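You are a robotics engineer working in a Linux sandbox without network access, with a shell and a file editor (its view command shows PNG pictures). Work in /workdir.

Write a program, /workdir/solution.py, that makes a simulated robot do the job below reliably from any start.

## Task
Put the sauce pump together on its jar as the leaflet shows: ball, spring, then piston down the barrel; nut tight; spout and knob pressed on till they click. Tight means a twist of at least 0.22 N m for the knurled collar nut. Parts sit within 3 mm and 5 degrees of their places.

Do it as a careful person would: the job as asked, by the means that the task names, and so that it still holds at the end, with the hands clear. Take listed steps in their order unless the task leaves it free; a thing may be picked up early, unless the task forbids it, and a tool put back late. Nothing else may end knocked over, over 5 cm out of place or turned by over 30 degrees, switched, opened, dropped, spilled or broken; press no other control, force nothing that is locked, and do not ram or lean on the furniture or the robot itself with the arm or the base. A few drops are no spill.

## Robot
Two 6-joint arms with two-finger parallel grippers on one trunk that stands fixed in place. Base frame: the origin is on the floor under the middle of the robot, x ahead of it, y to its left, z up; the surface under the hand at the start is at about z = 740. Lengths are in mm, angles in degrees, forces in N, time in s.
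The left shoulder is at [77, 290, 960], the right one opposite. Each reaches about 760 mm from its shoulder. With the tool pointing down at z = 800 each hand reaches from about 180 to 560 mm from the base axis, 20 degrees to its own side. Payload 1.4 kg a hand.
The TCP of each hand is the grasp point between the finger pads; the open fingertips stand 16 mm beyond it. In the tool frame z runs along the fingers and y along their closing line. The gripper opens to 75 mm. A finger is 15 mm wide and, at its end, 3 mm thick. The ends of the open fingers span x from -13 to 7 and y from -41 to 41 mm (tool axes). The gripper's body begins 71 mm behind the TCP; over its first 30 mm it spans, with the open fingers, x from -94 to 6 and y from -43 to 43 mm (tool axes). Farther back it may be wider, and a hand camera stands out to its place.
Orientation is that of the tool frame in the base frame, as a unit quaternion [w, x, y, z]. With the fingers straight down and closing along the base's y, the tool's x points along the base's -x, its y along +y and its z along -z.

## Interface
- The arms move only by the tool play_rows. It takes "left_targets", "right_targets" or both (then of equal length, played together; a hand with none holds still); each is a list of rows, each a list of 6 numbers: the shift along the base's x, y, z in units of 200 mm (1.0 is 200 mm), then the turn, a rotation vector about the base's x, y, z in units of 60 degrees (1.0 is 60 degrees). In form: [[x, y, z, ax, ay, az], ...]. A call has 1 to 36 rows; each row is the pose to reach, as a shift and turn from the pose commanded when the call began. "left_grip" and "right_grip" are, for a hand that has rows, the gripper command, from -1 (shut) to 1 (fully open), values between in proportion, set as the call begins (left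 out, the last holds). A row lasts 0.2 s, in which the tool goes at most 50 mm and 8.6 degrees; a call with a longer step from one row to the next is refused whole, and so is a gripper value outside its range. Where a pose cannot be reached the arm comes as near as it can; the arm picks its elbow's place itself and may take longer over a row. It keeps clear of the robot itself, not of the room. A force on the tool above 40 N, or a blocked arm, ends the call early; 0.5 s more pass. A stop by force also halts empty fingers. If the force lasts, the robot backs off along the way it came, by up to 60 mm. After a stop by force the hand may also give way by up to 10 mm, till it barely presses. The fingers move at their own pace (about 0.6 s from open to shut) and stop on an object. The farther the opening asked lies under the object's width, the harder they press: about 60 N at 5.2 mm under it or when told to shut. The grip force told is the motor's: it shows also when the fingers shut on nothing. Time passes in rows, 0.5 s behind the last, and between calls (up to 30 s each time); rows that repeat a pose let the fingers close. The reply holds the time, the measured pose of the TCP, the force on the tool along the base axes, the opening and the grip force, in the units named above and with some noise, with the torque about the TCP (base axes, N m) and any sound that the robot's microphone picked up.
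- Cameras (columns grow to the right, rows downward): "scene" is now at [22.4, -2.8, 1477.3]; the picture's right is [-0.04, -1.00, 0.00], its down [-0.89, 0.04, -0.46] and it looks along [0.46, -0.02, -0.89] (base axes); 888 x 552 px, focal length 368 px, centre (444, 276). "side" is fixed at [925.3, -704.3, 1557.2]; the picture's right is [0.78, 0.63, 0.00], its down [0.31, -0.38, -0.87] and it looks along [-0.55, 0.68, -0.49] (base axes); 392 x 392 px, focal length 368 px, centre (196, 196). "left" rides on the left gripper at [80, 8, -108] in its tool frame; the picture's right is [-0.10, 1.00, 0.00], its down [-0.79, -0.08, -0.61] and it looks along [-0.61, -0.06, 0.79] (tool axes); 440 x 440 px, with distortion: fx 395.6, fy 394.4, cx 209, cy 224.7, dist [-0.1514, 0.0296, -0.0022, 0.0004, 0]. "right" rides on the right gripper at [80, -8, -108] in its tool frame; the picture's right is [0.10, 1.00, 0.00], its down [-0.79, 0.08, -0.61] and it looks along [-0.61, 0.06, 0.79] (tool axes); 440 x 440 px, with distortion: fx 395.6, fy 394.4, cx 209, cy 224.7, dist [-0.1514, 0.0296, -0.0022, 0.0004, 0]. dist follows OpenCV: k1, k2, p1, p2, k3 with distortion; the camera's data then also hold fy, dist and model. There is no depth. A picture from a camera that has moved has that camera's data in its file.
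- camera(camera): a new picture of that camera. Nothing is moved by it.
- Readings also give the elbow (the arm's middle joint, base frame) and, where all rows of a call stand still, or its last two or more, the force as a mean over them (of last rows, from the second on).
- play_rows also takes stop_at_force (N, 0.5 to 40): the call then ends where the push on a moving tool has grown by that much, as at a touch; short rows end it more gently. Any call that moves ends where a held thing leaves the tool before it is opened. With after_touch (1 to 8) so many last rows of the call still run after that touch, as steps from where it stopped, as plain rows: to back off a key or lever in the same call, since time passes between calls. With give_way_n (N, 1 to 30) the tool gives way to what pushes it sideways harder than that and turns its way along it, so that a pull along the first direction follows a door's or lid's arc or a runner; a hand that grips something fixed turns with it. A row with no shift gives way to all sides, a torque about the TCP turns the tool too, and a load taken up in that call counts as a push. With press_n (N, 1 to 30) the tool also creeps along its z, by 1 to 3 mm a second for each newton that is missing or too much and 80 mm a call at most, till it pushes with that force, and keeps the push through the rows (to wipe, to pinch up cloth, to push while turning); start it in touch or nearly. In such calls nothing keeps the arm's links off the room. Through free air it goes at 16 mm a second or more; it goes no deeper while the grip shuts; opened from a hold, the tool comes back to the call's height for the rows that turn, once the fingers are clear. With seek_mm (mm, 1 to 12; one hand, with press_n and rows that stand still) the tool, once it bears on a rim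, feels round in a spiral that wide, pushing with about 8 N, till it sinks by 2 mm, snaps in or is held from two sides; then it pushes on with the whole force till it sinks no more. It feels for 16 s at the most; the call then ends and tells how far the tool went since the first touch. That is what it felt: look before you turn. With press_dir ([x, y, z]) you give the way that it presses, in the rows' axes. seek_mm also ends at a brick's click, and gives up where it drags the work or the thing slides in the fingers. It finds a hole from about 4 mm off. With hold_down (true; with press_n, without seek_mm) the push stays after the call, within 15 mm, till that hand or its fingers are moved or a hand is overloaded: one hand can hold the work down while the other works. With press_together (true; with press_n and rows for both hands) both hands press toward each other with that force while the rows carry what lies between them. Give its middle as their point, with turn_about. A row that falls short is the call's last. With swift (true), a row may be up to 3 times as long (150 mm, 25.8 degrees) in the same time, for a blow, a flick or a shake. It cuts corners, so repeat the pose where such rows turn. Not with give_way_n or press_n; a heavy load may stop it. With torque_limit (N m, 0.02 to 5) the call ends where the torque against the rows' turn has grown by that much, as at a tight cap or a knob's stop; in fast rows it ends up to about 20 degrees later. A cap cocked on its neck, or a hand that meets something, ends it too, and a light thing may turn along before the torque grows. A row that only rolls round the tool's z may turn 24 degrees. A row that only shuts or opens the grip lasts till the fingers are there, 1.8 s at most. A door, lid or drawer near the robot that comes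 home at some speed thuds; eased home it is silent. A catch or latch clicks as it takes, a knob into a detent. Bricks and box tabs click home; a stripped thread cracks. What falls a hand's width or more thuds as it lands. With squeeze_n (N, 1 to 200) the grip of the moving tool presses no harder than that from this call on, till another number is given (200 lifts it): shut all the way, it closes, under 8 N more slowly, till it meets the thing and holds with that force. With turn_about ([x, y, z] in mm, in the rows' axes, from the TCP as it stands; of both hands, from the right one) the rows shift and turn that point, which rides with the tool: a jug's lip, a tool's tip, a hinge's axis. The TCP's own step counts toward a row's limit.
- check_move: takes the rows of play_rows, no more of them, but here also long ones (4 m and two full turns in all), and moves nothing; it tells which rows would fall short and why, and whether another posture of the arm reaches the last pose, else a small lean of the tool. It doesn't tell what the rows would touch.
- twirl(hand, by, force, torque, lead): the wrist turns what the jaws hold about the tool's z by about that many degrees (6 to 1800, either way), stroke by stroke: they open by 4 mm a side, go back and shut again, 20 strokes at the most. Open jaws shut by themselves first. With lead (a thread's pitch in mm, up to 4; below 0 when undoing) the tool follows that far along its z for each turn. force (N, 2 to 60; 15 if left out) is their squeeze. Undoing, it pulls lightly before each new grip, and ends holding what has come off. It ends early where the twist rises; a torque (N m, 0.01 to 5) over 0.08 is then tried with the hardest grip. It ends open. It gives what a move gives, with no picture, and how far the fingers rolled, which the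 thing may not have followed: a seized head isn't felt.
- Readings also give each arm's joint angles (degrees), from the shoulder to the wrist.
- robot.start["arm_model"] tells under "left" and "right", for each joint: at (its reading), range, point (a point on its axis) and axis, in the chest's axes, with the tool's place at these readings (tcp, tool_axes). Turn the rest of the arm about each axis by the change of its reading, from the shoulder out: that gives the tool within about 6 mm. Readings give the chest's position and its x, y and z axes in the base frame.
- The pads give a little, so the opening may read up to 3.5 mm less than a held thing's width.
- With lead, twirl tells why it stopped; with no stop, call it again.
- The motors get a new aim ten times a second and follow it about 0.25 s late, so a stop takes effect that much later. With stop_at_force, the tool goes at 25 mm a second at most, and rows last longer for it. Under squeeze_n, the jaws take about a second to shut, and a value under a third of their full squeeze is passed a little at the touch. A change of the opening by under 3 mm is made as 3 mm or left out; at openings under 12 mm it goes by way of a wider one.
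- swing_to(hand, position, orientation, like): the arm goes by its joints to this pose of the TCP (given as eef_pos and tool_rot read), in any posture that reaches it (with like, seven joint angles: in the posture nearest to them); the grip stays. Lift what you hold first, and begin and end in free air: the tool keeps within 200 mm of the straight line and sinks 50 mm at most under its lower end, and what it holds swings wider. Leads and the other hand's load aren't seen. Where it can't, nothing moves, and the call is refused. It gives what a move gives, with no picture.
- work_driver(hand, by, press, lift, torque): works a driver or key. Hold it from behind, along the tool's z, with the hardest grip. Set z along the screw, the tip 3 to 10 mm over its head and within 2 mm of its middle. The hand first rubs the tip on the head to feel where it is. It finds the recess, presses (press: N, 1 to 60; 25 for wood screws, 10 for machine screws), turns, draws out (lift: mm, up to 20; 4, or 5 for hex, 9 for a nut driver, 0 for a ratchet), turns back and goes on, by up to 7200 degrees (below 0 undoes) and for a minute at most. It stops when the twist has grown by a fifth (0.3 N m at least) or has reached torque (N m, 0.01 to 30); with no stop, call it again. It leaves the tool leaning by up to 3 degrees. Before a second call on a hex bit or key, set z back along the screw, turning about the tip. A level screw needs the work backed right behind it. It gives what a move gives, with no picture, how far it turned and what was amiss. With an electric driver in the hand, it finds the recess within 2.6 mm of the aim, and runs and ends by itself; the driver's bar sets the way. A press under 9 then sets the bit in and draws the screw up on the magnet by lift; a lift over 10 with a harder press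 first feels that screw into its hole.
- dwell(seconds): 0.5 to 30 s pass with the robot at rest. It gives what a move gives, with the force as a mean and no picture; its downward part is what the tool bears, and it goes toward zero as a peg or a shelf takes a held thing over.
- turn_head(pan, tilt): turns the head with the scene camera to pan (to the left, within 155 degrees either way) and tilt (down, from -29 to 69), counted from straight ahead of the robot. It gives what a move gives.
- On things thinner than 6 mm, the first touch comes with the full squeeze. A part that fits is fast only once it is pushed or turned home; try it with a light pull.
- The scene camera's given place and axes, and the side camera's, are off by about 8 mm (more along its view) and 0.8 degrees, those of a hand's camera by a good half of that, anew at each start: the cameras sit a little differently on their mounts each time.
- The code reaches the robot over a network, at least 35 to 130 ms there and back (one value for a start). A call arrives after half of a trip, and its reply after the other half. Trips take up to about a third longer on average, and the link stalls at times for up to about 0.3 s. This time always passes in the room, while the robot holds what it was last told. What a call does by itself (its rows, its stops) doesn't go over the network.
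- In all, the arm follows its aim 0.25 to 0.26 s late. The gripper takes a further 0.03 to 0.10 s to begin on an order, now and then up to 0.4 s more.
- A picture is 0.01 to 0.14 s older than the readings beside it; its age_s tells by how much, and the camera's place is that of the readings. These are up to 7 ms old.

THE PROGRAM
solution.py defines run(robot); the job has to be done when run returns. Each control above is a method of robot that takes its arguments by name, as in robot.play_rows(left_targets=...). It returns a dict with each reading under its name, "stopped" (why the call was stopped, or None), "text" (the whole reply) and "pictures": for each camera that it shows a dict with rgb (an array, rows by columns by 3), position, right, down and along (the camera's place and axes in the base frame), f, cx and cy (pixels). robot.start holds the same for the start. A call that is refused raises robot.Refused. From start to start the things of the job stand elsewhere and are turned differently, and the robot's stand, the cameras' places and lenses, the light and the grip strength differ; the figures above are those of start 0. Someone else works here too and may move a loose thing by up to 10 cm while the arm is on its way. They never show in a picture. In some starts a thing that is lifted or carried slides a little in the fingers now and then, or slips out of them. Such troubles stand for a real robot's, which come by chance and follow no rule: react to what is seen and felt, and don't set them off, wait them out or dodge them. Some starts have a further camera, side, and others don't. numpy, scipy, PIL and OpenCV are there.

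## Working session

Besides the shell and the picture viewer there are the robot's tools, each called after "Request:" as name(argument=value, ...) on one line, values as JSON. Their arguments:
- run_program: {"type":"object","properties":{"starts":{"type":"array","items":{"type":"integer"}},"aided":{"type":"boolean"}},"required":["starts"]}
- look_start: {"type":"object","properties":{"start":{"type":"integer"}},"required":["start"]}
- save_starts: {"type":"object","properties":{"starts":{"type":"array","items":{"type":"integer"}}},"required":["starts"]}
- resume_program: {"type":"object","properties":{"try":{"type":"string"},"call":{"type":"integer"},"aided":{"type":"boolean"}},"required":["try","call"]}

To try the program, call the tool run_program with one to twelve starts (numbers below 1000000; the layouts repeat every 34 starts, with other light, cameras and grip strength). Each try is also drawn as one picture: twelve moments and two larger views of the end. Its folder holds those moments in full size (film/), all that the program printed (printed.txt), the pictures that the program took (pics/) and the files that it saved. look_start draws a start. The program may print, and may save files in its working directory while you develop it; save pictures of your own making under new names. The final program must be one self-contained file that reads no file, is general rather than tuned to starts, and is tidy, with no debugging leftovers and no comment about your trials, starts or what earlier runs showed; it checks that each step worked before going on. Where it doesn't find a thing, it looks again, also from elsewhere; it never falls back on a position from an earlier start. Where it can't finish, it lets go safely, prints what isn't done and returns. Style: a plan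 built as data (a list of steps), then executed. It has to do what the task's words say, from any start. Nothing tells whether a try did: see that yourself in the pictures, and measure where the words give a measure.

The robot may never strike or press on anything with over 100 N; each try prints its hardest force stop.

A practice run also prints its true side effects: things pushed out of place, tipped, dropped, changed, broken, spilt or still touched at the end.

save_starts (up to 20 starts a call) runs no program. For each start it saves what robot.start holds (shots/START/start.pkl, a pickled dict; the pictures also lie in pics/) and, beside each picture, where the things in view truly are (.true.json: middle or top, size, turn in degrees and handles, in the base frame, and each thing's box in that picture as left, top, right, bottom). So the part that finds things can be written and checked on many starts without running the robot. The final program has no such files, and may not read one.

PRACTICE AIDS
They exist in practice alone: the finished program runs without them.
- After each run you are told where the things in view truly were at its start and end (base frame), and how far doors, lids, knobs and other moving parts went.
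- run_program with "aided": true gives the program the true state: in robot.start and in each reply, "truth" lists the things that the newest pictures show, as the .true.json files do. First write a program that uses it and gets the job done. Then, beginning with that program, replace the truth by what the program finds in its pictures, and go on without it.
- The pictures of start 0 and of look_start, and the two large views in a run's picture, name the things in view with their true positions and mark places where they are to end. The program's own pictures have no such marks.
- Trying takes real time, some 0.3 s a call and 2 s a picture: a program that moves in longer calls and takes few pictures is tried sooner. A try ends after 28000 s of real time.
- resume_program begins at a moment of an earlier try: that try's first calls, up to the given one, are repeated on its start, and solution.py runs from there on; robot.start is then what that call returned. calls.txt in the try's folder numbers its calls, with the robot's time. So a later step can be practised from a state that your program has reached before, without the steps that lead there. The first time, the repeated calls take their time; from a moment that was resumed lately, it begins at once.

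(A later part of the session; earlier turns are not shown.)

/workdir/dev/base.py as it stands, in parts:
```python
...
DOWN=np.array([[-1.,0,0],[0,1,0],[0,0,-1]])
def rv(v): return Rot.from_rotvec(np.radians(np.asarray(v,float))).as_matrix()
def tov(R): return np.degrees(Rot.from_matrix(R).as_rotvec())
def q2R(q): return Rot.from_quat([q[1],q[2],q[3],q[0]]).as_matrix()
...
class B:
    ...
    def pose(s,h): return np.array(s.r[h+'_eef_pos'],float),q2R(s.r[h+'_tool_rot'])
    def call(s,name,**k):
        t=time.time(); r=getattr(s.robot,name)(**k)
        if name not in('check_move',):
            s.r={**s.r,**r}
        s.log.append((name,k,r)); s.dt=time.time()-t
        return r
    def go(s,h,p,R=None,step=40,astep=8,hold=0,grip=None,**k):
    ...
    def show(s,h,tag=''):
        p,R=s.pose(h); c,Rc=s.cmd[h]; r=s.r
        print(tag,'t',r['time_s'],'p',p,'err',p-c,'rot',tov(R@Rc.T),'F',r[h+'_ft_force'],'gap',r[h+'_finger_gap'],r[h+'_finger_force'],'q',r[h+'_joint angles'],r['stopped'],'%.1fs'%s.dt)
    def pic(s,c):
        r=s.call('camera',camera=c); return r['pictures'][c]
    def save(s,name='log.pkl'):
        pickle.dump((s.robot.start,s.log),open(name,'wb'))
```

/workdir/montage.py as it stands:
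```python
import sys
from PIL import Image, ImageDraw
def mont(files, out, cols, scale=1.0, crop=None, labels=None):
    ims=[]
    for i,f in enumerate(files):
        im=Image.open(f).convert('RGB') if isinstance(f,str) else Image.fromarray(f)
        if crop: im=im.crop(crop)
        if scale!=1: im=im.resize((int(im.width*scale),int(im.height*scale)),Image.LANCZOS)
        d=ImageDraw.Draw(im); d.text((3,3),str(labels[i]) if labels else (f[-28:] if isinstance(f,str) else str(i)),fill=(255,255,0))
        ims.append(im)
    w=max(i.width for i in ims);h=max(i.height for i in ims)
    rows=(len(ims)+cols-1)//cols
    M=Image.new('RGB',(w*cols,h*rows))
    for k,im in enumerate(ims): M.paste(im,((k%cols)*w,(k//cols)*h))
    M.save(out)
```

View /workdir/v/a.png

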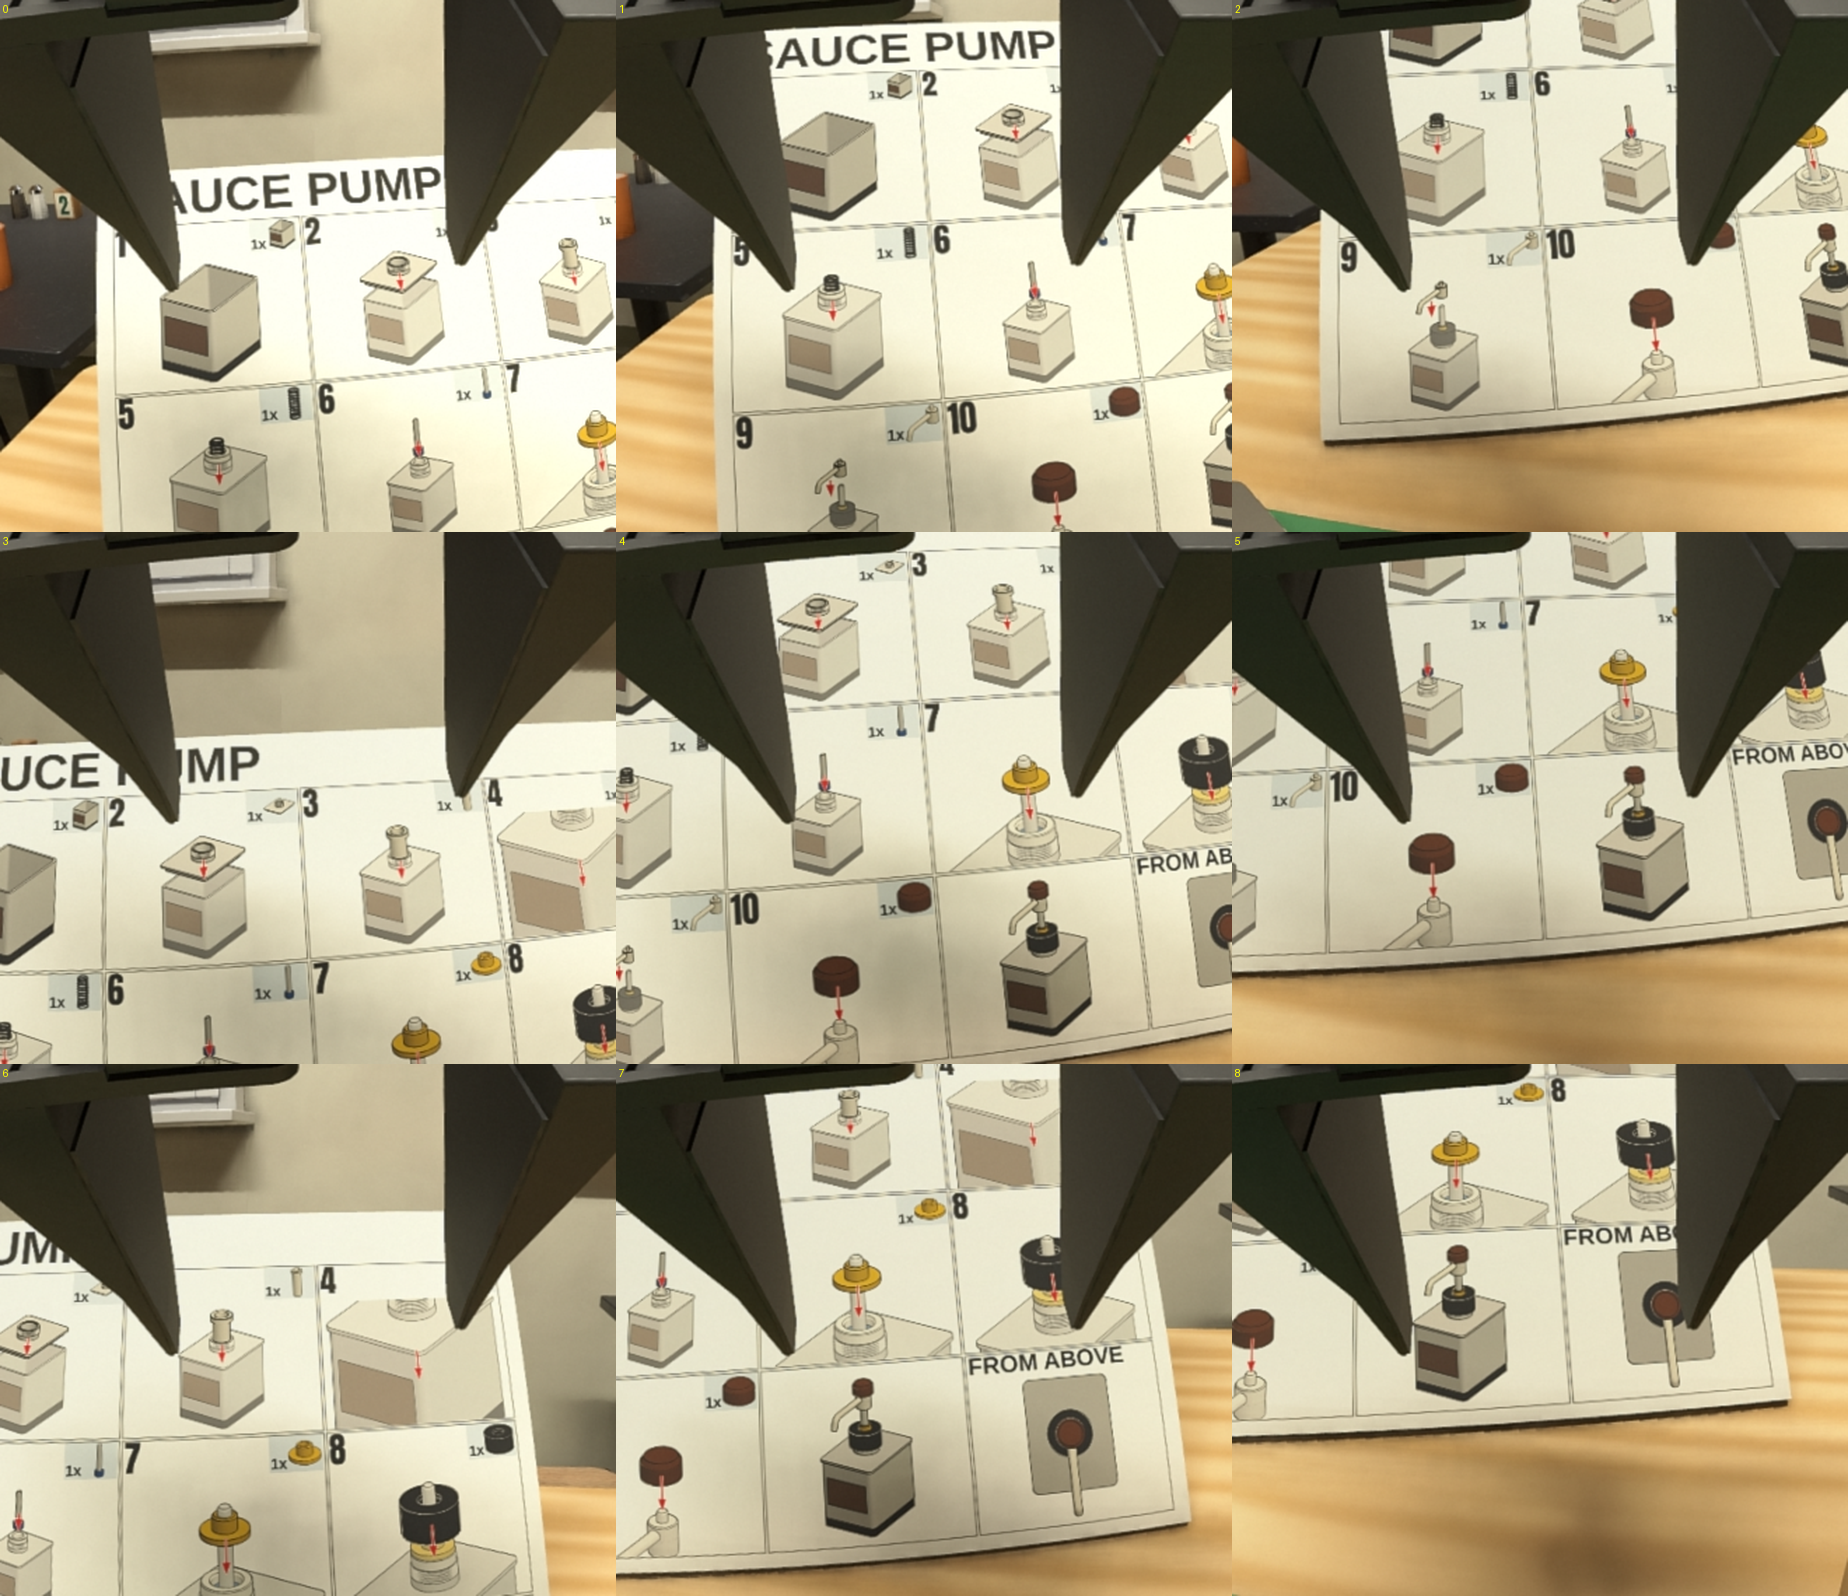

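```bash
cd /workdir; cat >> dev/base.py <<'E'
class Kin:
    def __init__(s,start,h):
        m=start['arm_model'][h]; J=[0,1,3,4,5,6]
        s.at=np.array(m['at'])[J]; s.rng=np.array(m['range'])[J]
        A=np.array(start['chest axes']).T; o=np.array(start['chest position'])
        s.pt=np.array(m['point'])[J]@A.T+o; ax=np.array(m['axis'])[J]@A.T; s.ax=ax/np.linalg.norm(ax,axis=1)[:,None]
        s.p0=A@np.array(m['tcp'])+o; u,_,v=np.linalg.svd(A@np.array(m['tool_axes']).T); s.R0=u@v
    def fk(s,q,jac=False):
        R=np.eye(3); t=np.zeros(3); ax=[];pt=[]
        for a,p,d in zip(s.ax,s.pt,np.radians(q-s.at)):
            ax.append(R@a); pt.append(R@p+t)
            M=cv2.Rodrigues(a*d)[0]; t=t+R@(p-M@p); R=R@M
        P=R@s.p0+t; R=R@s.R0
        if not jac: return P,R
        ax=np.array(ax); pt=np.array(pt)
        return P,R,np.vstack([np.cross(ax,P-pt).T*np.pi/180,ax.T])
    def ik(s,p,R,q=None):
        q=s.at.copy() if q is None else np.array(q,float)
        for i in range(60):
            P,Q,J=s.fk(q,True); e=np.r_[p-P,3*tov(R@Q.T)]
            if np.abs(e).max()<0.02: break
            J=J*np.array([1,1,1,3,3,3])[:,None]
            d=np.linalg.solve(J.T@J+0.02*np.eye(6),J.T@e); d*=min(1,20/np.abs(d).max())
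            q=np.clip(q+d,s.rng[:,0]+1,s.rng[:,1]-1)
        return q,np.linalg.norm(e)
def q6(r,h): return np.array(r[h+'_joint angles'])[[0,1,3,4,5,6]]
E
python3 - <<'E'
import sys; sys.path.insert(0,'/workdir/dev')
from base import *
st,log=pickle.load(open('/workdir/runs/004_start3/log.pkl','rb'))
K=Kin(st,'left')
for n,k,r in log:
    if n=='play_rows':
        p,R=K.fk(q6(r,'left')); print(p-r['left_eef_pos'],tov(R@q2R(r['left_tool_rot']).T), r['stopped'], [l for l in r['text'].split('\n') if not l.startswith(('left_','right_','chest','time','head'))], [kk for kk in r if not kk.startswith(('left_','right_','chest','time','head'))])
print(log[-1][2].keys())
# reach map
for tilt in (0,):
  for z in (760,800,880,950,1000,1050):
    print('z',z)
    for y in (300,100,0,-100,-200):
        s=''
        for x in range(120,780,20):
            a=np.degrees(np.arctan2(y-300,x-60))
            q,e=K.ik(np.array([x,y,z]),rv([0,0,a])@rv([0,-tilt,0])@DOWN); s+='#' if e<.5 else '.'
        print('%5d'%y,s, 120+20*s.rfind('#'))
E
```

```text
[-0.47  0.09 -0.13] [0.02 0.1  0.1 ] None ["left joints allow a turn about the tool's z of: [120.0, -120.0]"] ['stopped', 'text', "left joints allow a turn about the tool's z of", 'truth', 'pictures']
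[0.13 0.17 0.13] [-0.04 -0.    0.08] None ["left joints allow a turn about the tool's z of: [130.0, -110.0]"] ['stopped', 'text', "left joints allow a turn about the tool's z of", 'truth', 'pictures']
[-0.09 -0.39 -0.38] [-0.03  0.1  -0.08] None ["left joints allow a turn about the tool's z of: [130.0, -110.0]"] ['stopped', 'text', "left joints allow a turn about the tool's z of", 'truth', 'pictures']
[-0.2  0.1 -0.3] [-0.04  0.12 -0.02] None ["left joints allow a turn about the tool's z of: [130.0, -110.0]"] ['stopped', 'text', "left joints allow a turn about the tool's z of", 'truth', 'pictures']
[-0.1   0.44 -0.09] [0.03 0.04 0.02] None ["left joints allow a turn about the tool's z of: [140.0, -100.0]"] ['stopped', 'text', "left joints allow a turn about the tool's z of", 'truth', 'pictures']
[-0.17 -0.   -0.19] [0.06 0.08 0.1 ] None ["left joints allow a turn about the tool's z of: [140.0, -100.0]"] ['stopped', 'text', "left joints allow a turn about the tool's z of", 'truth', 'pictures']
[ 0.02  0.18 -0.29] [-0.02 -0.08 -0.  ] None ["left joints allow a turn about the tool's z of: [140.0, -100.0]"] ['stopped', 'text', "left joints allow a turn about the tool's z of", 'truth', 'pictures']
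[0.06 0.08 0.02] [-0.01 -0.    0.11] None ["left hand out of reach, approached as far as the arm can: row 5 (row 5: the arm can't take that pose from this posture; short by 41.0 mm and 0.0 degrees)", "left joints allow a turn about the tool's z of: [0.0, -10.0]"] ['stopped', 'text', 'left hand out of reach, approached as far as the arm can', "left joints allow a turn about the tool's z of", 'truth', 'pictures']
[-0.24 -0.23 -0.18] [-0.04  0.01 -0.13] None ["left joints allow a turn about the tool's z of: [150.0, -90.0]"] ['stopped', 'text', "left joints allow a turn about the tool's z of", 'truth', 'pictures']
[ 0.24 -0.05  0.64] [-0.11 -0.13 -0.  ] None ["left joints allow a turn about the tool's z of: [150.0, -90.0]"] ['stopped', 'text', "left joints allow a turn about the tool's z of", 'truth', 'pictures']
dict_keys(['stopped', 'text', 'taken', 'truth', 'pictures'])
z 760
  300 ######################........... 540
  100 ####################............. 500
    0 #################................ 440
 -100 ############..................... 340
 -200 ................................. 100
z 800
  300 ######################........... 540
  100 ####################............. 500
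    0 #################................ 440
 -100 ###########...................... 320
 -200 ................................. 100
z 880
  300 #####################............ 520
  100 ##################............... 460
    0 ###############.................. 400
 -100 #########........................ 280
 -200 ................................. 100
z 950
  300 ##################............... 460
  100 ################................. 420
    0 ############..................... 340
 -100 ###.............................. 160
 -200 ................................. 100
z 1000
  300 ..#############.................. 400
  100 ############..................... 340
    0 ######........................... 220
 -100 ................................. 100
 -200 ................................. 100
z 1050
  300 ................................. 100
  100 ................................. 100
    0 ................................. 100
 -100 ................................. 100
 -200 ................................. 100
```

```bash
cd /workdir; cat >> dev/base.py <<'E'
SHORT={'sauce pump jar':'jar','pump lid':'lid','pump barrel':'barrel','steel valve ball':'ball','pump spring':'spring','pump piston':'piston','yellow guide bush':'bush','knurled collar nut':'nut','pump spout':'spout','brown pump knob':'knob','green pump board':'board','sauce pump leaflet':'leaflet'}
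def truth(r,T=None):
    T={} if T is None else T
    for t in r.get('truth',[]): T[SHORT.get(t['name'],t['name'])]=t
    return T
BASE={'left':np.array([60,300.]),'right':np.array([60,-300.])}
def azim(h,p): return np.degrees(np.arctan2(p[1]-BASE[h][1],p[0]-BASE[h][0]))
def toolR(yaw,lean): return rv([0,0,yaw])@rv([0,-lean,0])@DOWN
E
cat > dev/p2.py <<'E'
def run(robot):
    b=B(robot); K={h:Kin(robot.start,h) for h in BASE}
    T=truth(robot.start); idx=[]
    for n in ['lid','ball','spring','jar','bush','barrel','piston','nut','knob','spout']:
        if n not in T: print('no',n); continue
        c=np.array(T[n]['centre']); h='left' if n in('lid','ball','spring','jar') else 'right'
        if n=='bush': b.go('left',[260,420,990],toolR(30,0))
        top=T[n]['foot_top_z'][1]
        for yaw,lean in ((0,-15),(0,5),(0,30),(70,0),(-70,0)):
            R=toolR(azim(h,c)+yaw,lean); al=R@np.array([-.6,0,.8])
            for d in range(30,200,10):
                p=c-al*d
                if p[2]-16>top+5 and p[2]>800: break
            q,e=K[h].ik(p,R)
            if e>.5: print('unreach',n,yaw,lean); continue
            p0,R0=b.cmd[h]
            up=np.array([p0[0],p0[1],max(p0[2],915)]); up2=np.array([p[0],p[1],max(p[2],915)])
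            for u,RR in((up,R0),(up2,R)):
                while K[h].ik(u,RR)[1]>.5 and u[2]>895: u[2]-=5
                while K[h].ik(u,RR)[1]>.5: u[:2]+=(BASE[h]-u[:2])*0.02
                b.go(h,u,RR)
            b.go(h,p,R,hold=1); 
            if b.r['stopped']: b.show(h,n)
            b.pic(h); truth(b.r,T); idx.append((n,h,yaw,lean,len(b.log)-1))
    pickle.dump((idx,T),open('idx.pkl','wb'))
    b.save()
E
cat dev/base.py dev/p2.py > solution.py
```

```text
(no output)
```

Request:
run_program(starts=[25], aided=true)

```text
start 25: the program ran to its end; ended at 196 s after 173 calls; force stops 0; side effects: none; picture: runs/005_start25/film.png
truly, at the start (base frame, mm): sauce pump jar middle [466.0, 106.0, 810.0], turned -98.0 degrees; pump lid middle [435.0, 422.0, 766.0], turned -73.0 degrees; pump barrel middle [434.0, -87.0, 805.0], turned -84.0 degrees; steel valve ball middle [316.0, 198.0, 772.0], turned -87.0 degrees; pump spring middle [262.0, 283.0, 782.0], turned 142.0 degrees; pump piston middle [317.0, -156.0, 793.0], turned 164.0 degrees; yellow guide bush middle [536.0, -18.0, 762.0], turned -179.0 degrees; knurled collar nut middle [538.0, -188.0, 765.0], turned -87.0 degrees; pump spout middle [469.0, -279.0, 779.0], turned -67.0 degrees; brown pump knob middle [363.0, -268.0, 760.0], turned 22.0 degrees; green pump board middle [403.0, 42.0, 759.0], turned -87.0 degrees
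truly, at the end (base frame, mm): sauce pump jar middle [466.0, 106.0, 810.0], turned -98.0 degrees; pump lid middle [435.0, 422.0, 766.0], turned -73.0 degrees; pump barrel middle [434.0, -87.0, 805.0], turned -84.0 degrees; steel valve ball middle [316.0, 198.0, 772.0], turned -87.0 degrees; pump spring middle [262.0, 283.0, 782.0], turned 142.0 degrees; pump piston middle [317.0, -156.0, 793.0], turned 164.0 degrees; yellow guide bush middle [536.0, -18.0, 762.0], turned -179.0 degrees; knurled collar nut middle [538.0, -188.0, 765.0], turned -87.0 degrees; pump spout middle [469.0, -279.0, 779.0], turned -67.0 degrees; brown pump knob middle [363.0, -268.0, 760.0], turned 22.0 degrees; green pump board middle [403.0, 42.0, 759.0], turned -87.0 degrees
unreach jar 0 -15
unreach bush 0 -15
unreach bush 0 5
unreach bush 70 0
unreach bush -70 0
unreach barrel 0 -15
unreach nut 0 -15
```

```bash
cd /workdir; python3 - <<'E'
import sys; sys.path.insert(0,'/workdir/dev')
from base import *
from montage import *
st,log=pickle.load(open('/workdir/runs/005_start25/log.pkl','rb'))
idx,T=pickle.load(open('/workdir/runs/005_start25/idx.pkl','rb'))
ims=[];lab=[]
for n,h,y,l,i in idx:
    im=log[i][2]['pictures'][h]['rgb'][::-1,::-1]
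    ims.append(im if n in('jar','lid') else cv2.resize(im[70:380,70:380],(440,440),interpolation=cv2.INTER_CUBIC)); lab.append(f'{i} {n} {y} {l}')
mont(ims[:20],'v/a.png',5,0.9,None,lab[:20]); mont(ims[20:],'v/b.png',5,0.9,None,lab[20:]); print(len(ims))
E
```

```text
43
```

View /workdir/v/a.png

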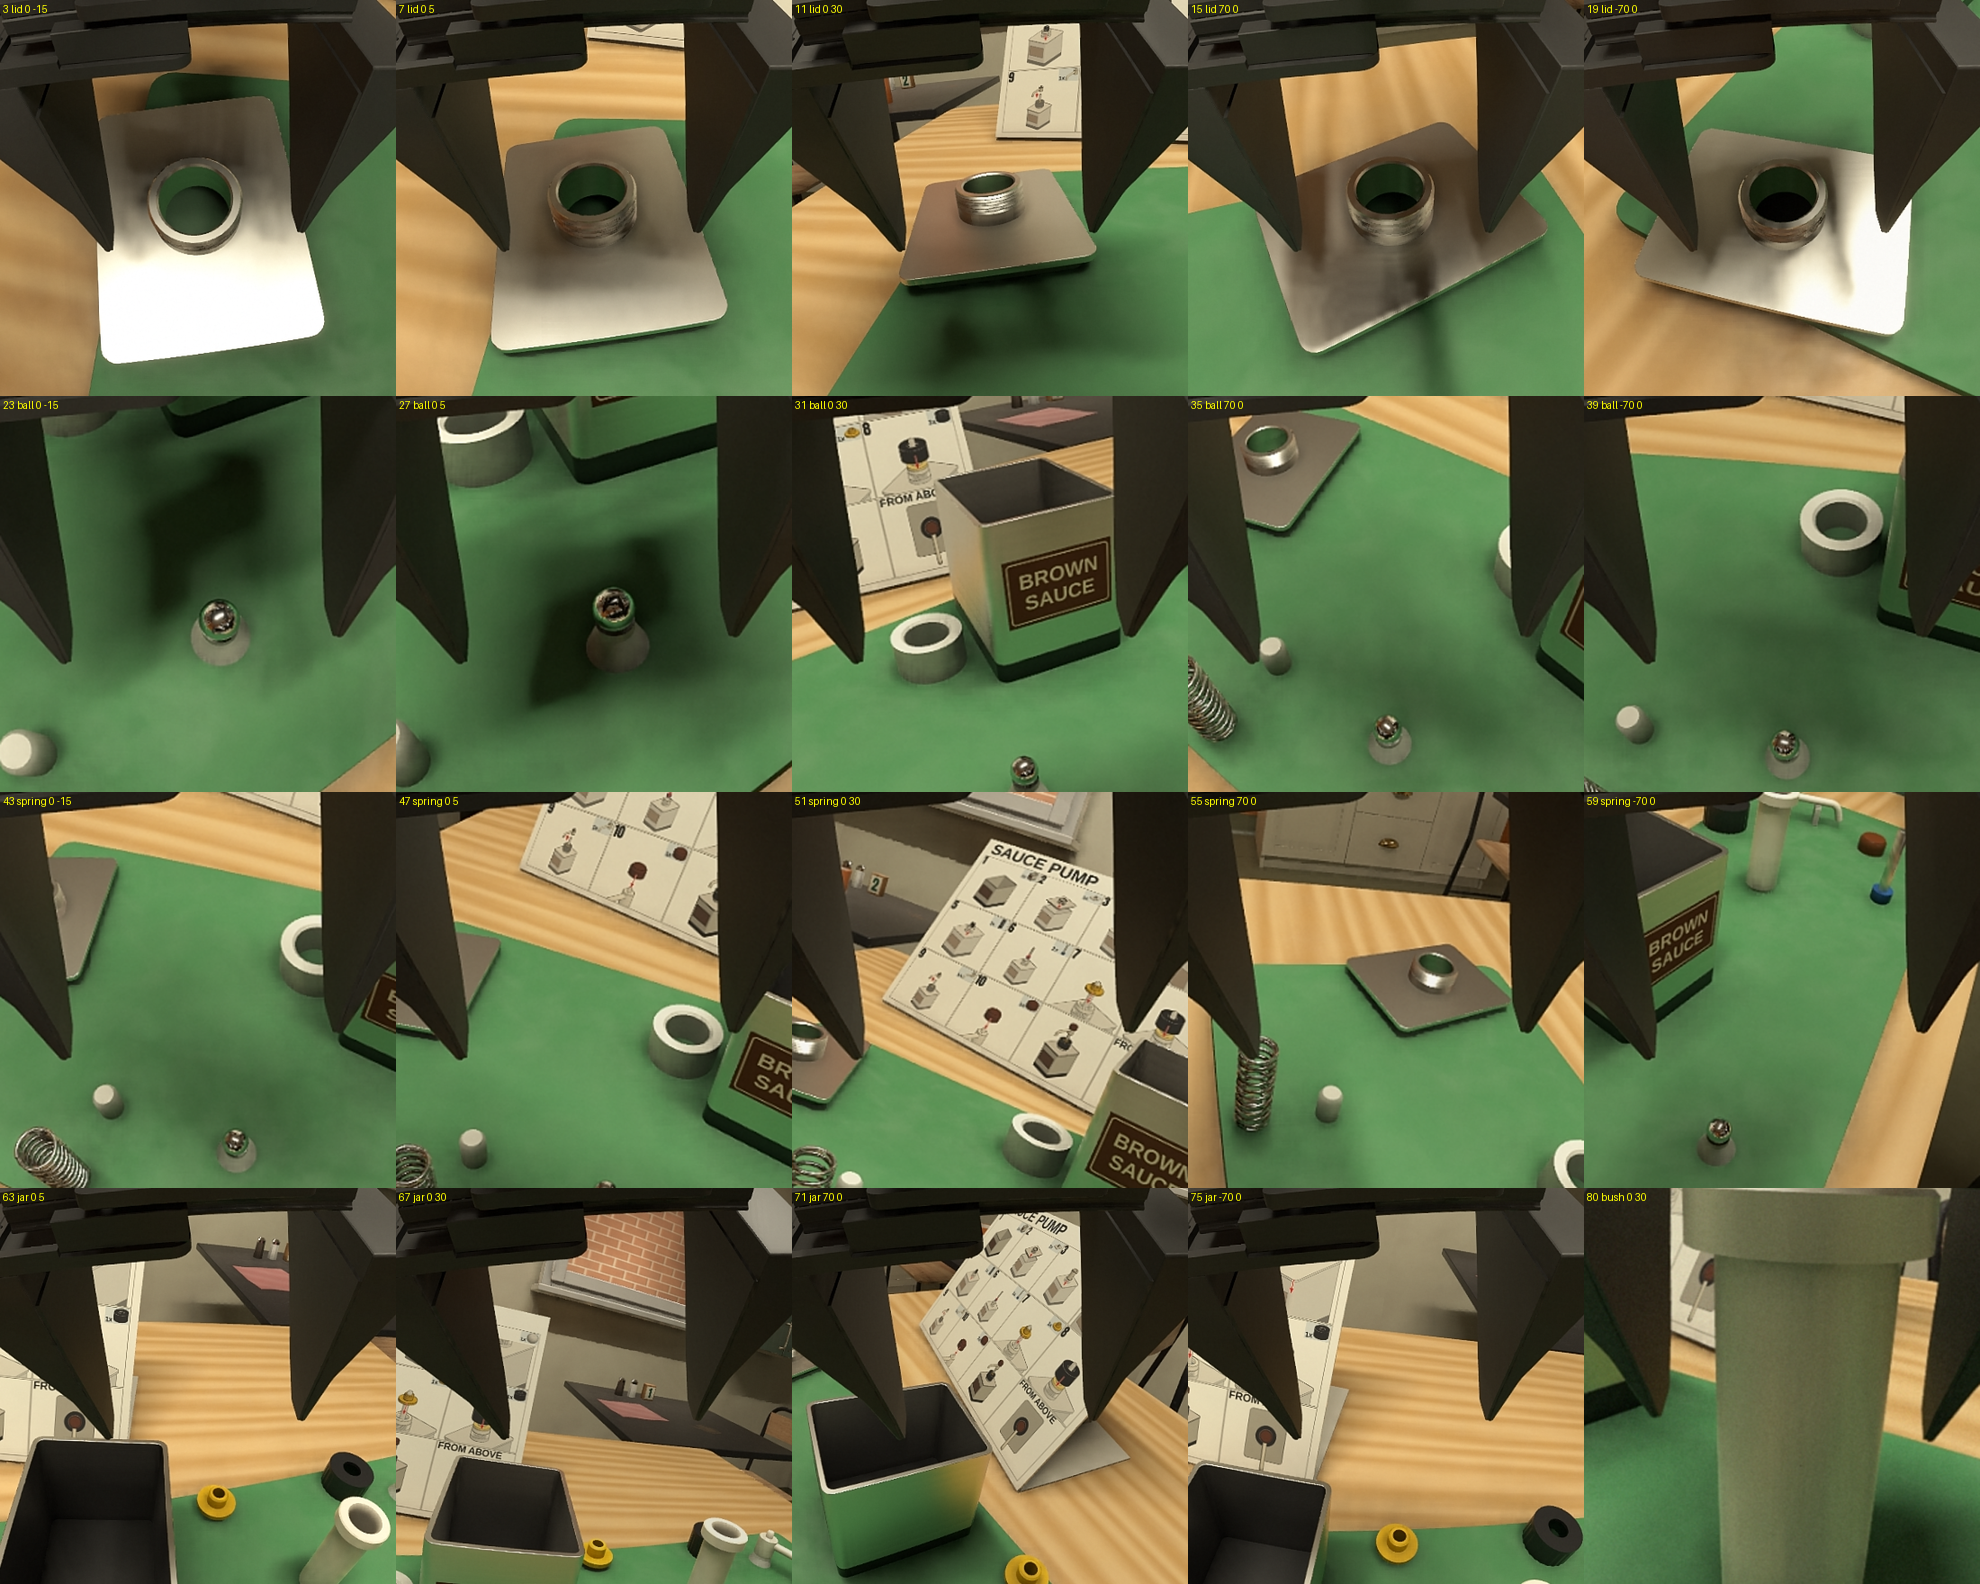

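View /workdir/v/b.png

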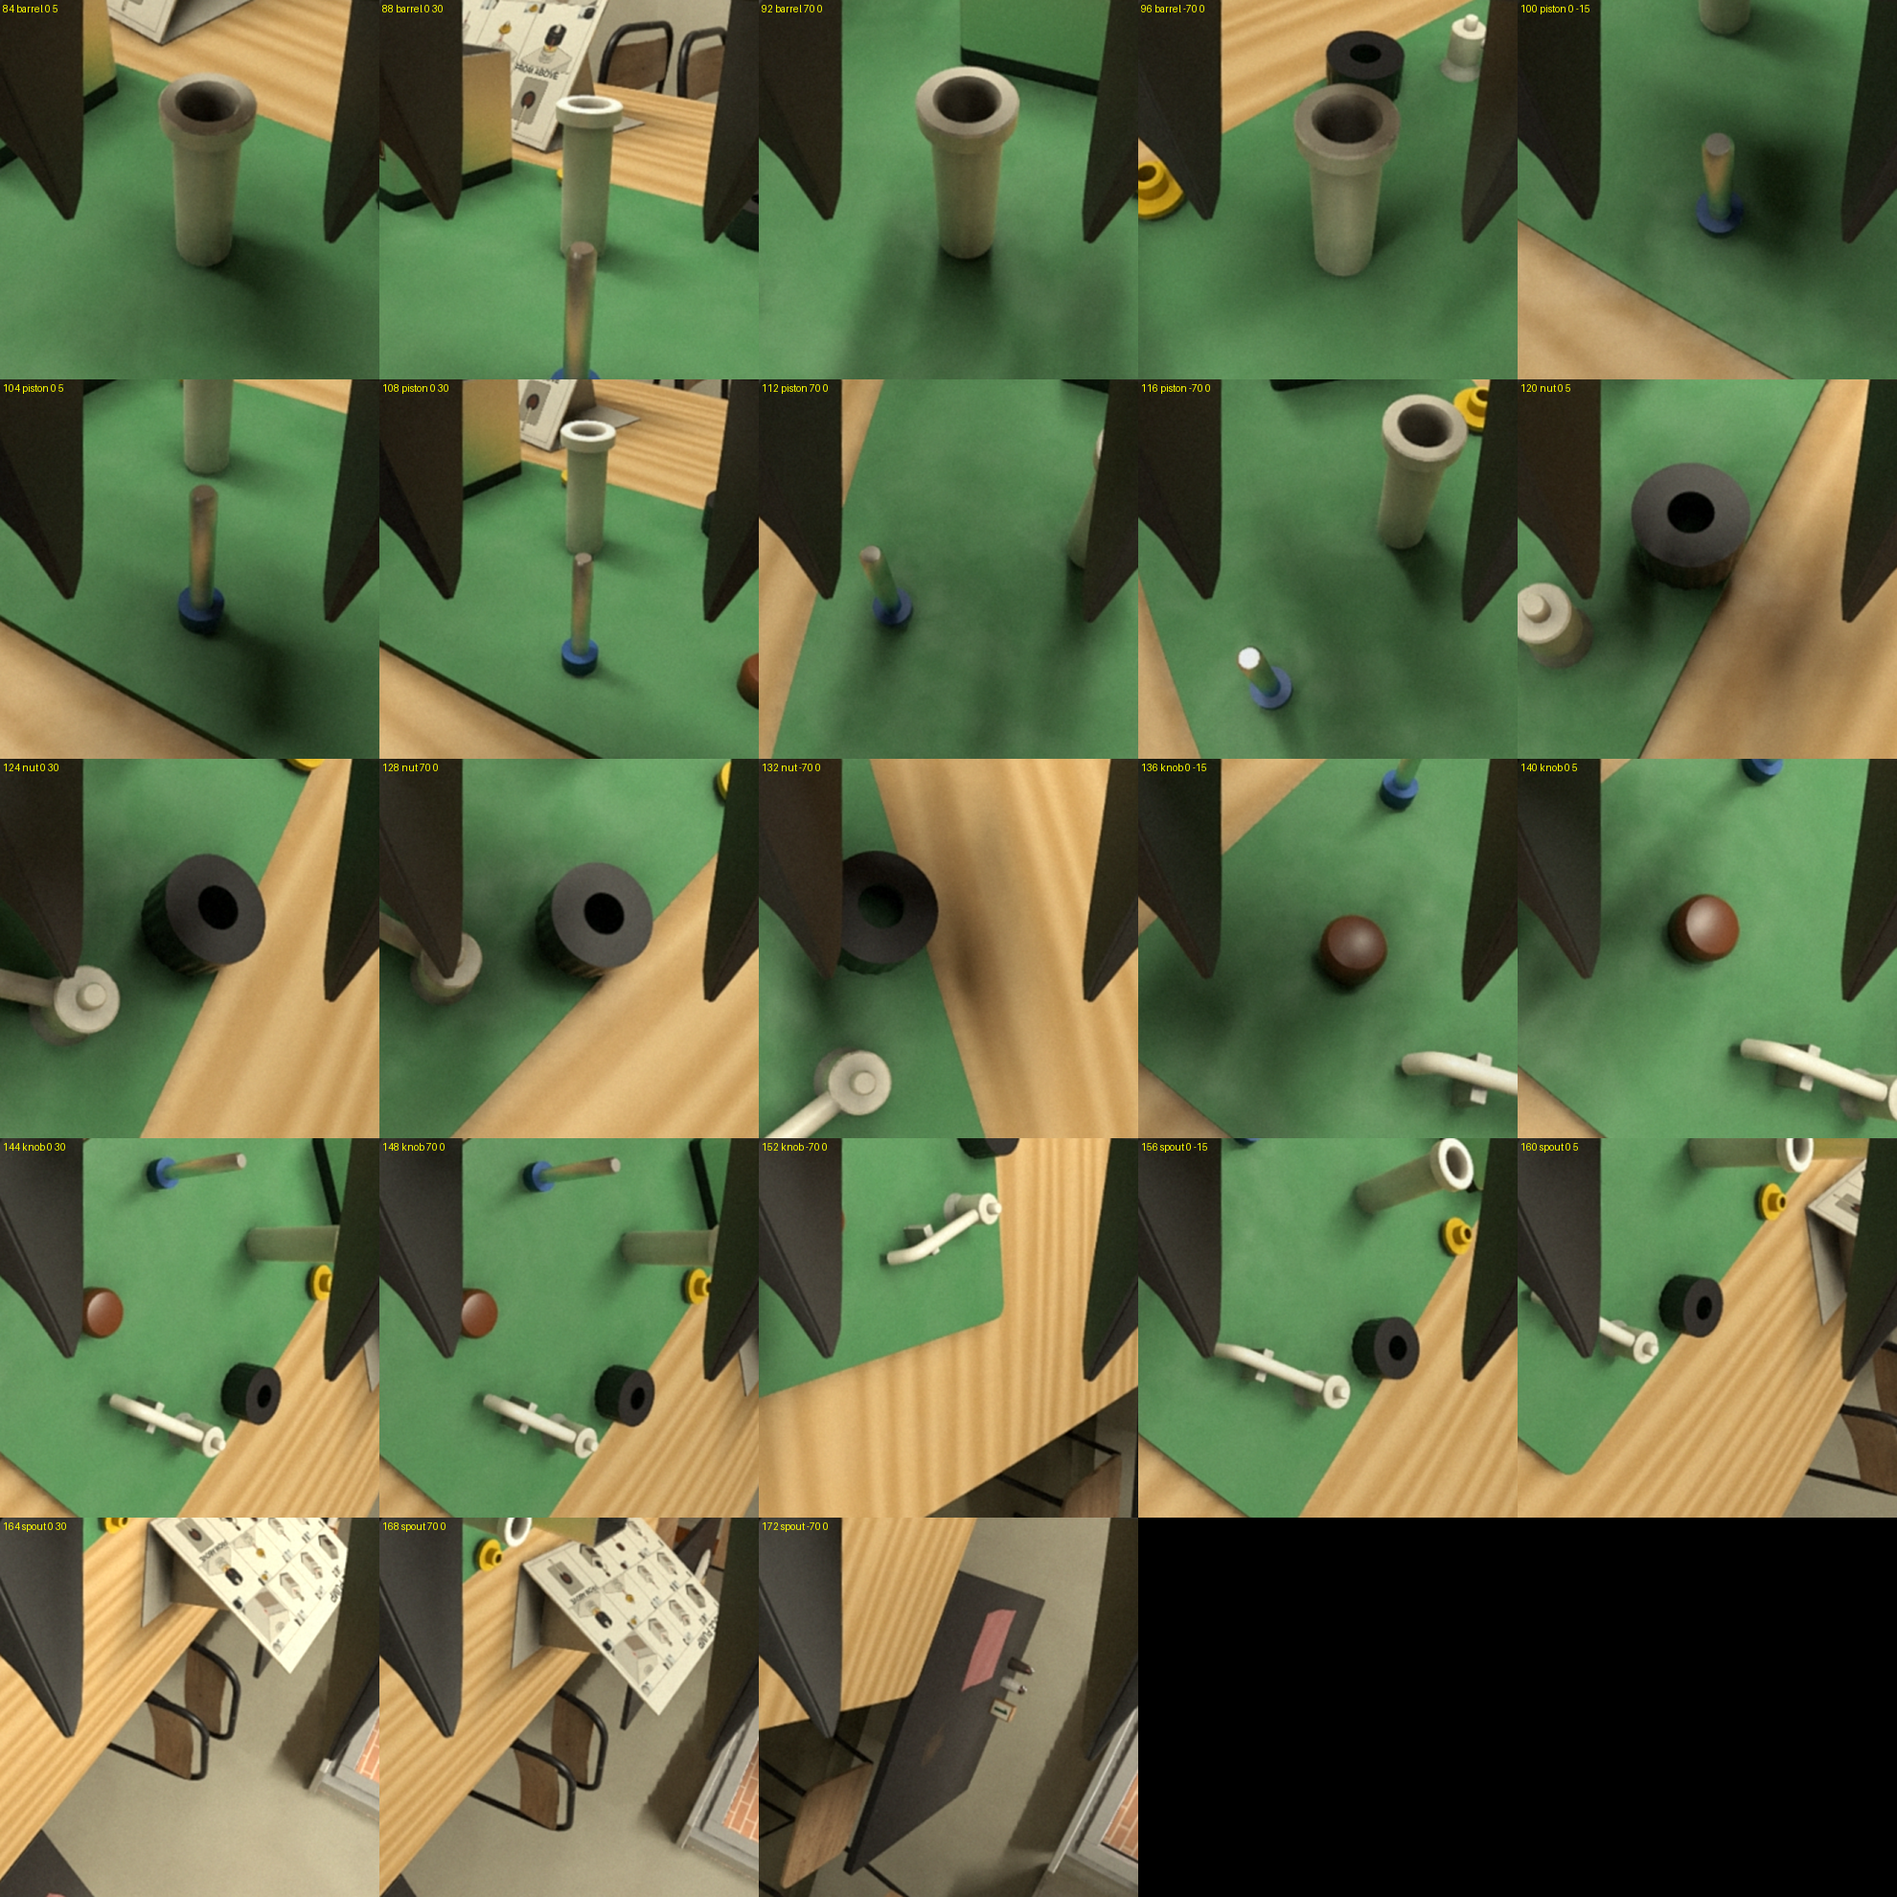

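```bash
cd /workdir; python3 - <<'E'
import sys; sys.path.insert(0,'/workdir/dev')
from base import *
st,log=pickle.load(open('/workdir/runs/005_start25/log.pkl','rb'))
for i,(n,k,r) in enumerate(log):
    if n=='play_rows':
        h='left' if 'left_targets' in k else 'right'
        L=[l for l in r['text'].split('\n') if not l.startswith(('left_','right_','chest','time','head','left joints','right joints'))]
        if L: print(i,len(k[h+'_targets']),r[h+'_eef_pos'],r[h+'_joint angles'],L[0][50:260])
E
```

```text
29 4 [254.7, 223.0, 914.3] [21.4, -28.1, 0.0, 141.7, 40.6, 89.7, -0.2] rm can: row 4 (row 4: the arm would meet the robot's body; short by 8.0 mm and 4.0 degrees)
30 4 [254.1, 222.7, 911.9] [21.6, -28.3, 0.0, 142.4, 39.9, 89.8, -0.1] rm can: row 1 (row 1: the arm would meet the robot's body; short by 34.0 mm and 0.0 degrees)
37 18 [309.1, 186.4, 1020.8] [17.1, 10.3, 0.0, 84.7, 87.5, 87.3, 38.6] rm can: row 4 (row 4: joint 4 at its end (1 is at the shoulder); short by 3.0 mm and 4.0 degrees)
41 11 [299.8, 193.3, 1018.3] [15.5, 7.6, 0.0, 88.6, 87.6, 87.9, 48.0] rm can: row 2 (row 2: joint 4 at its end (1 is at the shoulder); short by 5.0 mm and 4.0 degrees)
53 10 [273.0, 168.7, 1017.9] [34.6, -16.0, 0.0, 109.9, 78.1, 107.5, 117.4] rm can: row 8 (row 8: joint 6 at its end (1 is at the shoulder); short by 8.0 mm and 5.0 degrees)
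69 10 [448.9, -14.1, 1016.6] [39.0, 44.1, 0.0, 35.3, 86.6, 104.7, 99.4] rm can: row 10 (row 10: joint 4 at its end (1 is at the shoulder); short by 4.0 mm and 1.0 degrees)
73 18 [472.2, 29.9, 1013.8] [28.2, 50.4, 0.0, 24.9, 84.9, 83.5, 33.6] rm can: row 8 (row 8: joint 4 at its end (1 is at the shoulder); short by 4.0 mm and 4.0 degrees)
76 16 [310.0, 219.1, 1067.4] [20.9, -11.3, 0.0, 94.9, 87.6, 107.8, 117.4] rm can: row 13 (row 13: joint 4, 6 at its end (1 is at the shoulder); short by 21.0 mm and 8.0 degrees)
106 4 [222.9, -208.8, 915.9] [29.4, -24.8, 0.0, 137.9, 49.8, 90.2, 0.2] arm can: row 3 (row 3: the arm would meet the robot's body; short by 25.0 mm and 6.0 degrees)
107 3 [223.0, -208.5, 914.9] [29.3, -25.0, 0.0, 138.3, 49.3, 90.1, 0.2] arm can: row 1 (row 1: the arm would meet the robot's body; short by 27.0 mm and 0.0 degrees)
114 18 [354.5, -163.2, 969.0] [32.4, 29.2, 0.0, 73.6, 87.4, 96.9, -30.9] arm can: row 5 (row 5: joint 4 at its end (1 is at the shoulder); short by 3.0 mm and 3.0 degrees)
118 7 [572.2, -234.5, 969.3] [16.1, 55.2, 0.0, 29.5, 88.0, 102.6, -98.7] arm can: row 7 (row 7: joint 4 at its end (1 is at the shoulder); short by 12.0 mm and 2.0 degrees)
126 10 [534.9, -249.2, 963.6] [13.6, 16.5, 0.0, 100.3, 33.5, 98.3, -117.1] arm can: row 3 (row 3: joint 6 at its end (1 is at the shoulder); short by 6.0 mm and 5.0 degrees)
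130 18 [529.4, -225.8, 963.5] [22.3, 56.3, 0.0, 33.5, 87.7, 119.8, -45.2] arm can: row 9 (row 9: joint 4 at its end (1 is at the shoulder); short by 4.0 mm and 8.0 degrees)
134 9 [372.1, -320.7, 979.8] [6.9, -10.5, 0.0, 118.8, 55.7, 96.8, -117.6] arm can: row 9 (row 9: joint 6 at its end (1 is at the shoulder); short by 22.0 mm and 7.0 degrees)
143 4 [287.1, -328.6, 957.6] [9.1, -79.2, 0.0, 172.2, 27.0, 98.8, -116.8] arm can: row 1 (row 1: the arm would meet the robot's body; short by 16.0 mm and 0.0 degrees)
146 10 [287.5, -328.4, 1068.8] [8.9, -66.7, 0.0, 146.6, 39.8, 98.5, -117.3] arm can: row 1 (row 1: joint 6 at its end (1 is at the shoulder); short by 9.0 mm and 7.0 degrees)
150 18 [285.7, -301.2, 1069.6] [41.0, -4.4, 0.0, 113.0, 87.1, 149.6, -13.7] arm can: row 8 (row 8: joint 4 at its end (1 is at the shoulder); short by 3.0 mm and 4.0 degrees)
154 9 [345.8, -336.8, 1050.9] [3.5, -41.1, 0.0, 136.3, 37.5, 95.3, -117.3] arm can: row 8 (row 8: joint 6 at its end (1 is at the shoulder); short by 6.0 mm and 4.0 degrees)
163 4 [296.8, -339.8, 1072.5] [3.6, -87.1, 0.0, 174.9, 0.0, 95.5, -117.9] arm can: row 1 (row 1: joint 2, 3, 6 at its end (1 is at the shoulder); short by 31.0 mm and 0.0 degrees)
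166 10 [304.2, -343.7, 1163.8] [-14.2, -71.1, 0.0, 152.8, 7.6, 70.9, -118.1] arm can: row 2 (row 2: joint 6 at its end (1 is at the shoulder); short by 10.0 mm and 8.0 degrees)
170 18 [304.3, -319.7, 1167.9] [38.7, -30.0, 0.0, 142.9, -23.0, 177.5, -115.5] arm can: row 8 (row 8: joint 5, 6 at its end (1 is at the shoulder); short by 5.0 mm and 8.0 degrees)
```

```bash
cd /workdir; cat >> dev/base.py <<'E'
def short(r): return [l for l in r['text'].split('\n') if not l.startswith(('left_','right_','chest','time','head','left joints','right joints'))]
def goq(b,K,h,q,hold=1,**k):
    """joint-space move"""
    p0,R0=b.cmd[h]; q0,e=K.ik(p0,R0,q6(b.r,h))
    P=[K.fk(q0+(q-q0)*t) for t in np.linspace(0,1,21)]
    n=int(np.ceil(20*max(max(np.linalg.norm(a[0]-c[0])/45,np.linalg.norm(tov(a[1]@c[1].T))/8) for a,c in zip(P,P[1:]))))
    n=max(n,1)
    P=[K.fk(q0+(q-q0)*i/n) for i in range(1,n+1)]; P+=[P[-1]]*hold
    while P:
        c,P=P[:36],P[36:]; p0,R0=b.cmd[h]
        r=b.call('play_rows',**{h+'_targets':[[float(x) for x in np.r_[(p-p0)/200,tov(R@R0.T)/60]] for p,R in c]},**k)
        b.cmd[h]=c[-1]
        if short(r) or r['stopped']:
            print('SHORT',short(r),r['stopped']); b.cmd[h]=b.pose(h); return False
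    return True
E
cat > dev/p3.py <<'E'
def run(robot):
    b=B(robot); h='left'; K=Kin(robot.start,h); rs=np.random.RandomState(1); idx=[]
    q0,e=K.ik(np.array([450,250,960.]),toolR(0,22))
    goq(b,K,h,q0); b.pic(h); idx.append(('base',len(b.log)-1))
    for j in range(6):
        for s in (1,-1):
            q=q0.copy(); q[j]+=5*s; goq(b,K,h,q); goq(b,K,h,q0); b.pic(h); idx.append((f'j{j}{s:+d}',len(b.log)-1))
    n=0; L=[]
    while len(L)<60:
        p=np.array([rs.uniform(300,540),rs.uniform(-100,450),rs.uniform(915,1040)])
        R=rv([0,0,rs.uniform(-90,90)])@rv([rs.uniform(-15,15),-rs.uniform(-10,35),0])@DOWN
        q,e=K.ik(p,R)
        if e>.5 or (q<K.rng[:,0]+5).any() or (q>K.rng[:,1]-5).any() or q[2]<25: continue
        c=p+R@[80,8,-108]; a=R@[-.61,-.06,.79]; hit=c+a*(780-c[2])/min(a[2],-.05)
        if np.linalg.norm(hit[:2]-[680,230])>200: continue
        L.append(q)
    for q in L:
        goq(b,K,h,q); b.pic(h); idx.append(('r',len(b.log)-1))
    pickle.dump(idx,open('idx.pkl','wb'))
    b.save()
E
cat dev/base.py dev/p3.py > solution.py
```

```text
(no output)
```

Request:
run_program(starts=[18,19])

```text
start 18: the program ran to its end; ended at 175 s after 158 calls; force stops 0; side effects: none; picture: runs/006_start18/film.png
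truly, at the start (base frame, mm): sauce pump jar middle [403.0, -87.0, 810.0], turned -120.0 degrees; pump lid middle [478.0, 227.0, 766.0], turned -87.0 degrees; pump barrel middle [587.0, 295.0, 805.0], turned -118.0 degrees; steel valve ball middle [405.0, 71.0, 772.0], turned -87.0 degrees; pump spring middle [681.0, 78.0, 751.0], turned -86.0 degrees; pump piston middle [712.0, -271.0, 749.0], turned 76.0 degrees; yellow guide bush middle [473.0, -263.0, 762.0], turned 151.0 degrees; knurled collar nut middle [370.0, -370.0, 765.0], turned -66.0 degrees; pump spout middle [559.0, -406.0, 779.0], turned -67.0 degrees; brown pump knob middle [535.0, -328.0, 760.0], turned 49.0 degrees
truly, at the end (base frame, mm): sauce pump jar middle [403.0, -87.0, 810.0], turned -120.0 degrees; pump lid middle [478.0, 227.0, 766.0], turned -87.0 degrees; pump barrel middle [587.0, 295.0, 805.0], turned -118.0 degrees; steel valve ball middle [405.0, 71.0, 772.0], turned -87.0 degrees; pump spring middle [681.0, 78.0, 751.0], turned -86.0 degrees; pump piston middle [712.0, -271.0, 749.0], turned 76.0 degrees; yellow guide bush middle [473.0, -263.0, 762.0], turned 151.0 degrees; knurled collar nut middle [370.0, -370.0, 765.0], turned -66.0 degrees; pump spout middle [559.0, -406.0, 779.0], turned -67.0 degrees; brown pump knob middle [535.0, -328.0, 760.0], turned 49.0 degrees

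start 19: the program ran to its end; ended at 167 s after 158 calls; force stops 0; side effects: none; picture: runs/006_start19/film.png
truly, at the start (base frame, mm): sauce pump jar middle [401.0, -82.0, 810.0], turned 22.0 degrees; pump lid middle [568.0, 252.0, 766.0], turned -129.0 degrees; pump barrel middle [491.0, 127.0, 805.0], turned 139.0 degrees; steel valve ball middle [390.0, 75.0, 772.0], turned -92.0 degrees; pump spring middle [429.0, 182.0, 782.0], turned -7.0 degrees; pump piston middle [594.0, -67.0, 793.0], turned 30.0 degrees; yellow guide bush middle [577.0, -264.0, 762.0], turned 93.0 degrees; knurled collar nut middle [382.0, -362.0, 765.0], turned 117.0 degrees; pump spout middle [506.0, -413.0, 779.0], turned -72.0 degrees; brown pump knob middle [491.0, -329.0, 760.0], turned 176.0 degrees; green pump board middle [465.0, -87.0, 759.0], turned -92.0 degrees
truly, at the end (base frame, mm): sauce pump jar middle [401.0, -82.0, 810.0], turned 22.0 degrees; pump lid middle [568.0, 252.0, 766.0], turned -129.0 degrees; pump barrel middle [491.0, 127.0, 805.0], turned 139.0 degrees; steel valve ball middle [390.0, 75.0, 772.0], turned -92.0 degrees; pump spring middle [429.0, 182.0, 782.0], turned -7.0 degrees; pump piston middle [594.0, -67.0, 793.0], turned 30.0 degrees; yellow guide bush middle [577.0, -264.0, 762.0], turned 93.0 degrees; knurled collar nut middle [382.0, -362.0, 765.0], turned 117.0 degrees; pump spout middle [506.0, -413.0, 779.0], turned -72.0 degrees; brown pump knob middle [491.0, -329.0, 760.0], turned 176.0 degrees; green pump board middle [465.0, -87.0, 759.0], turned -92.0 degrees
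```

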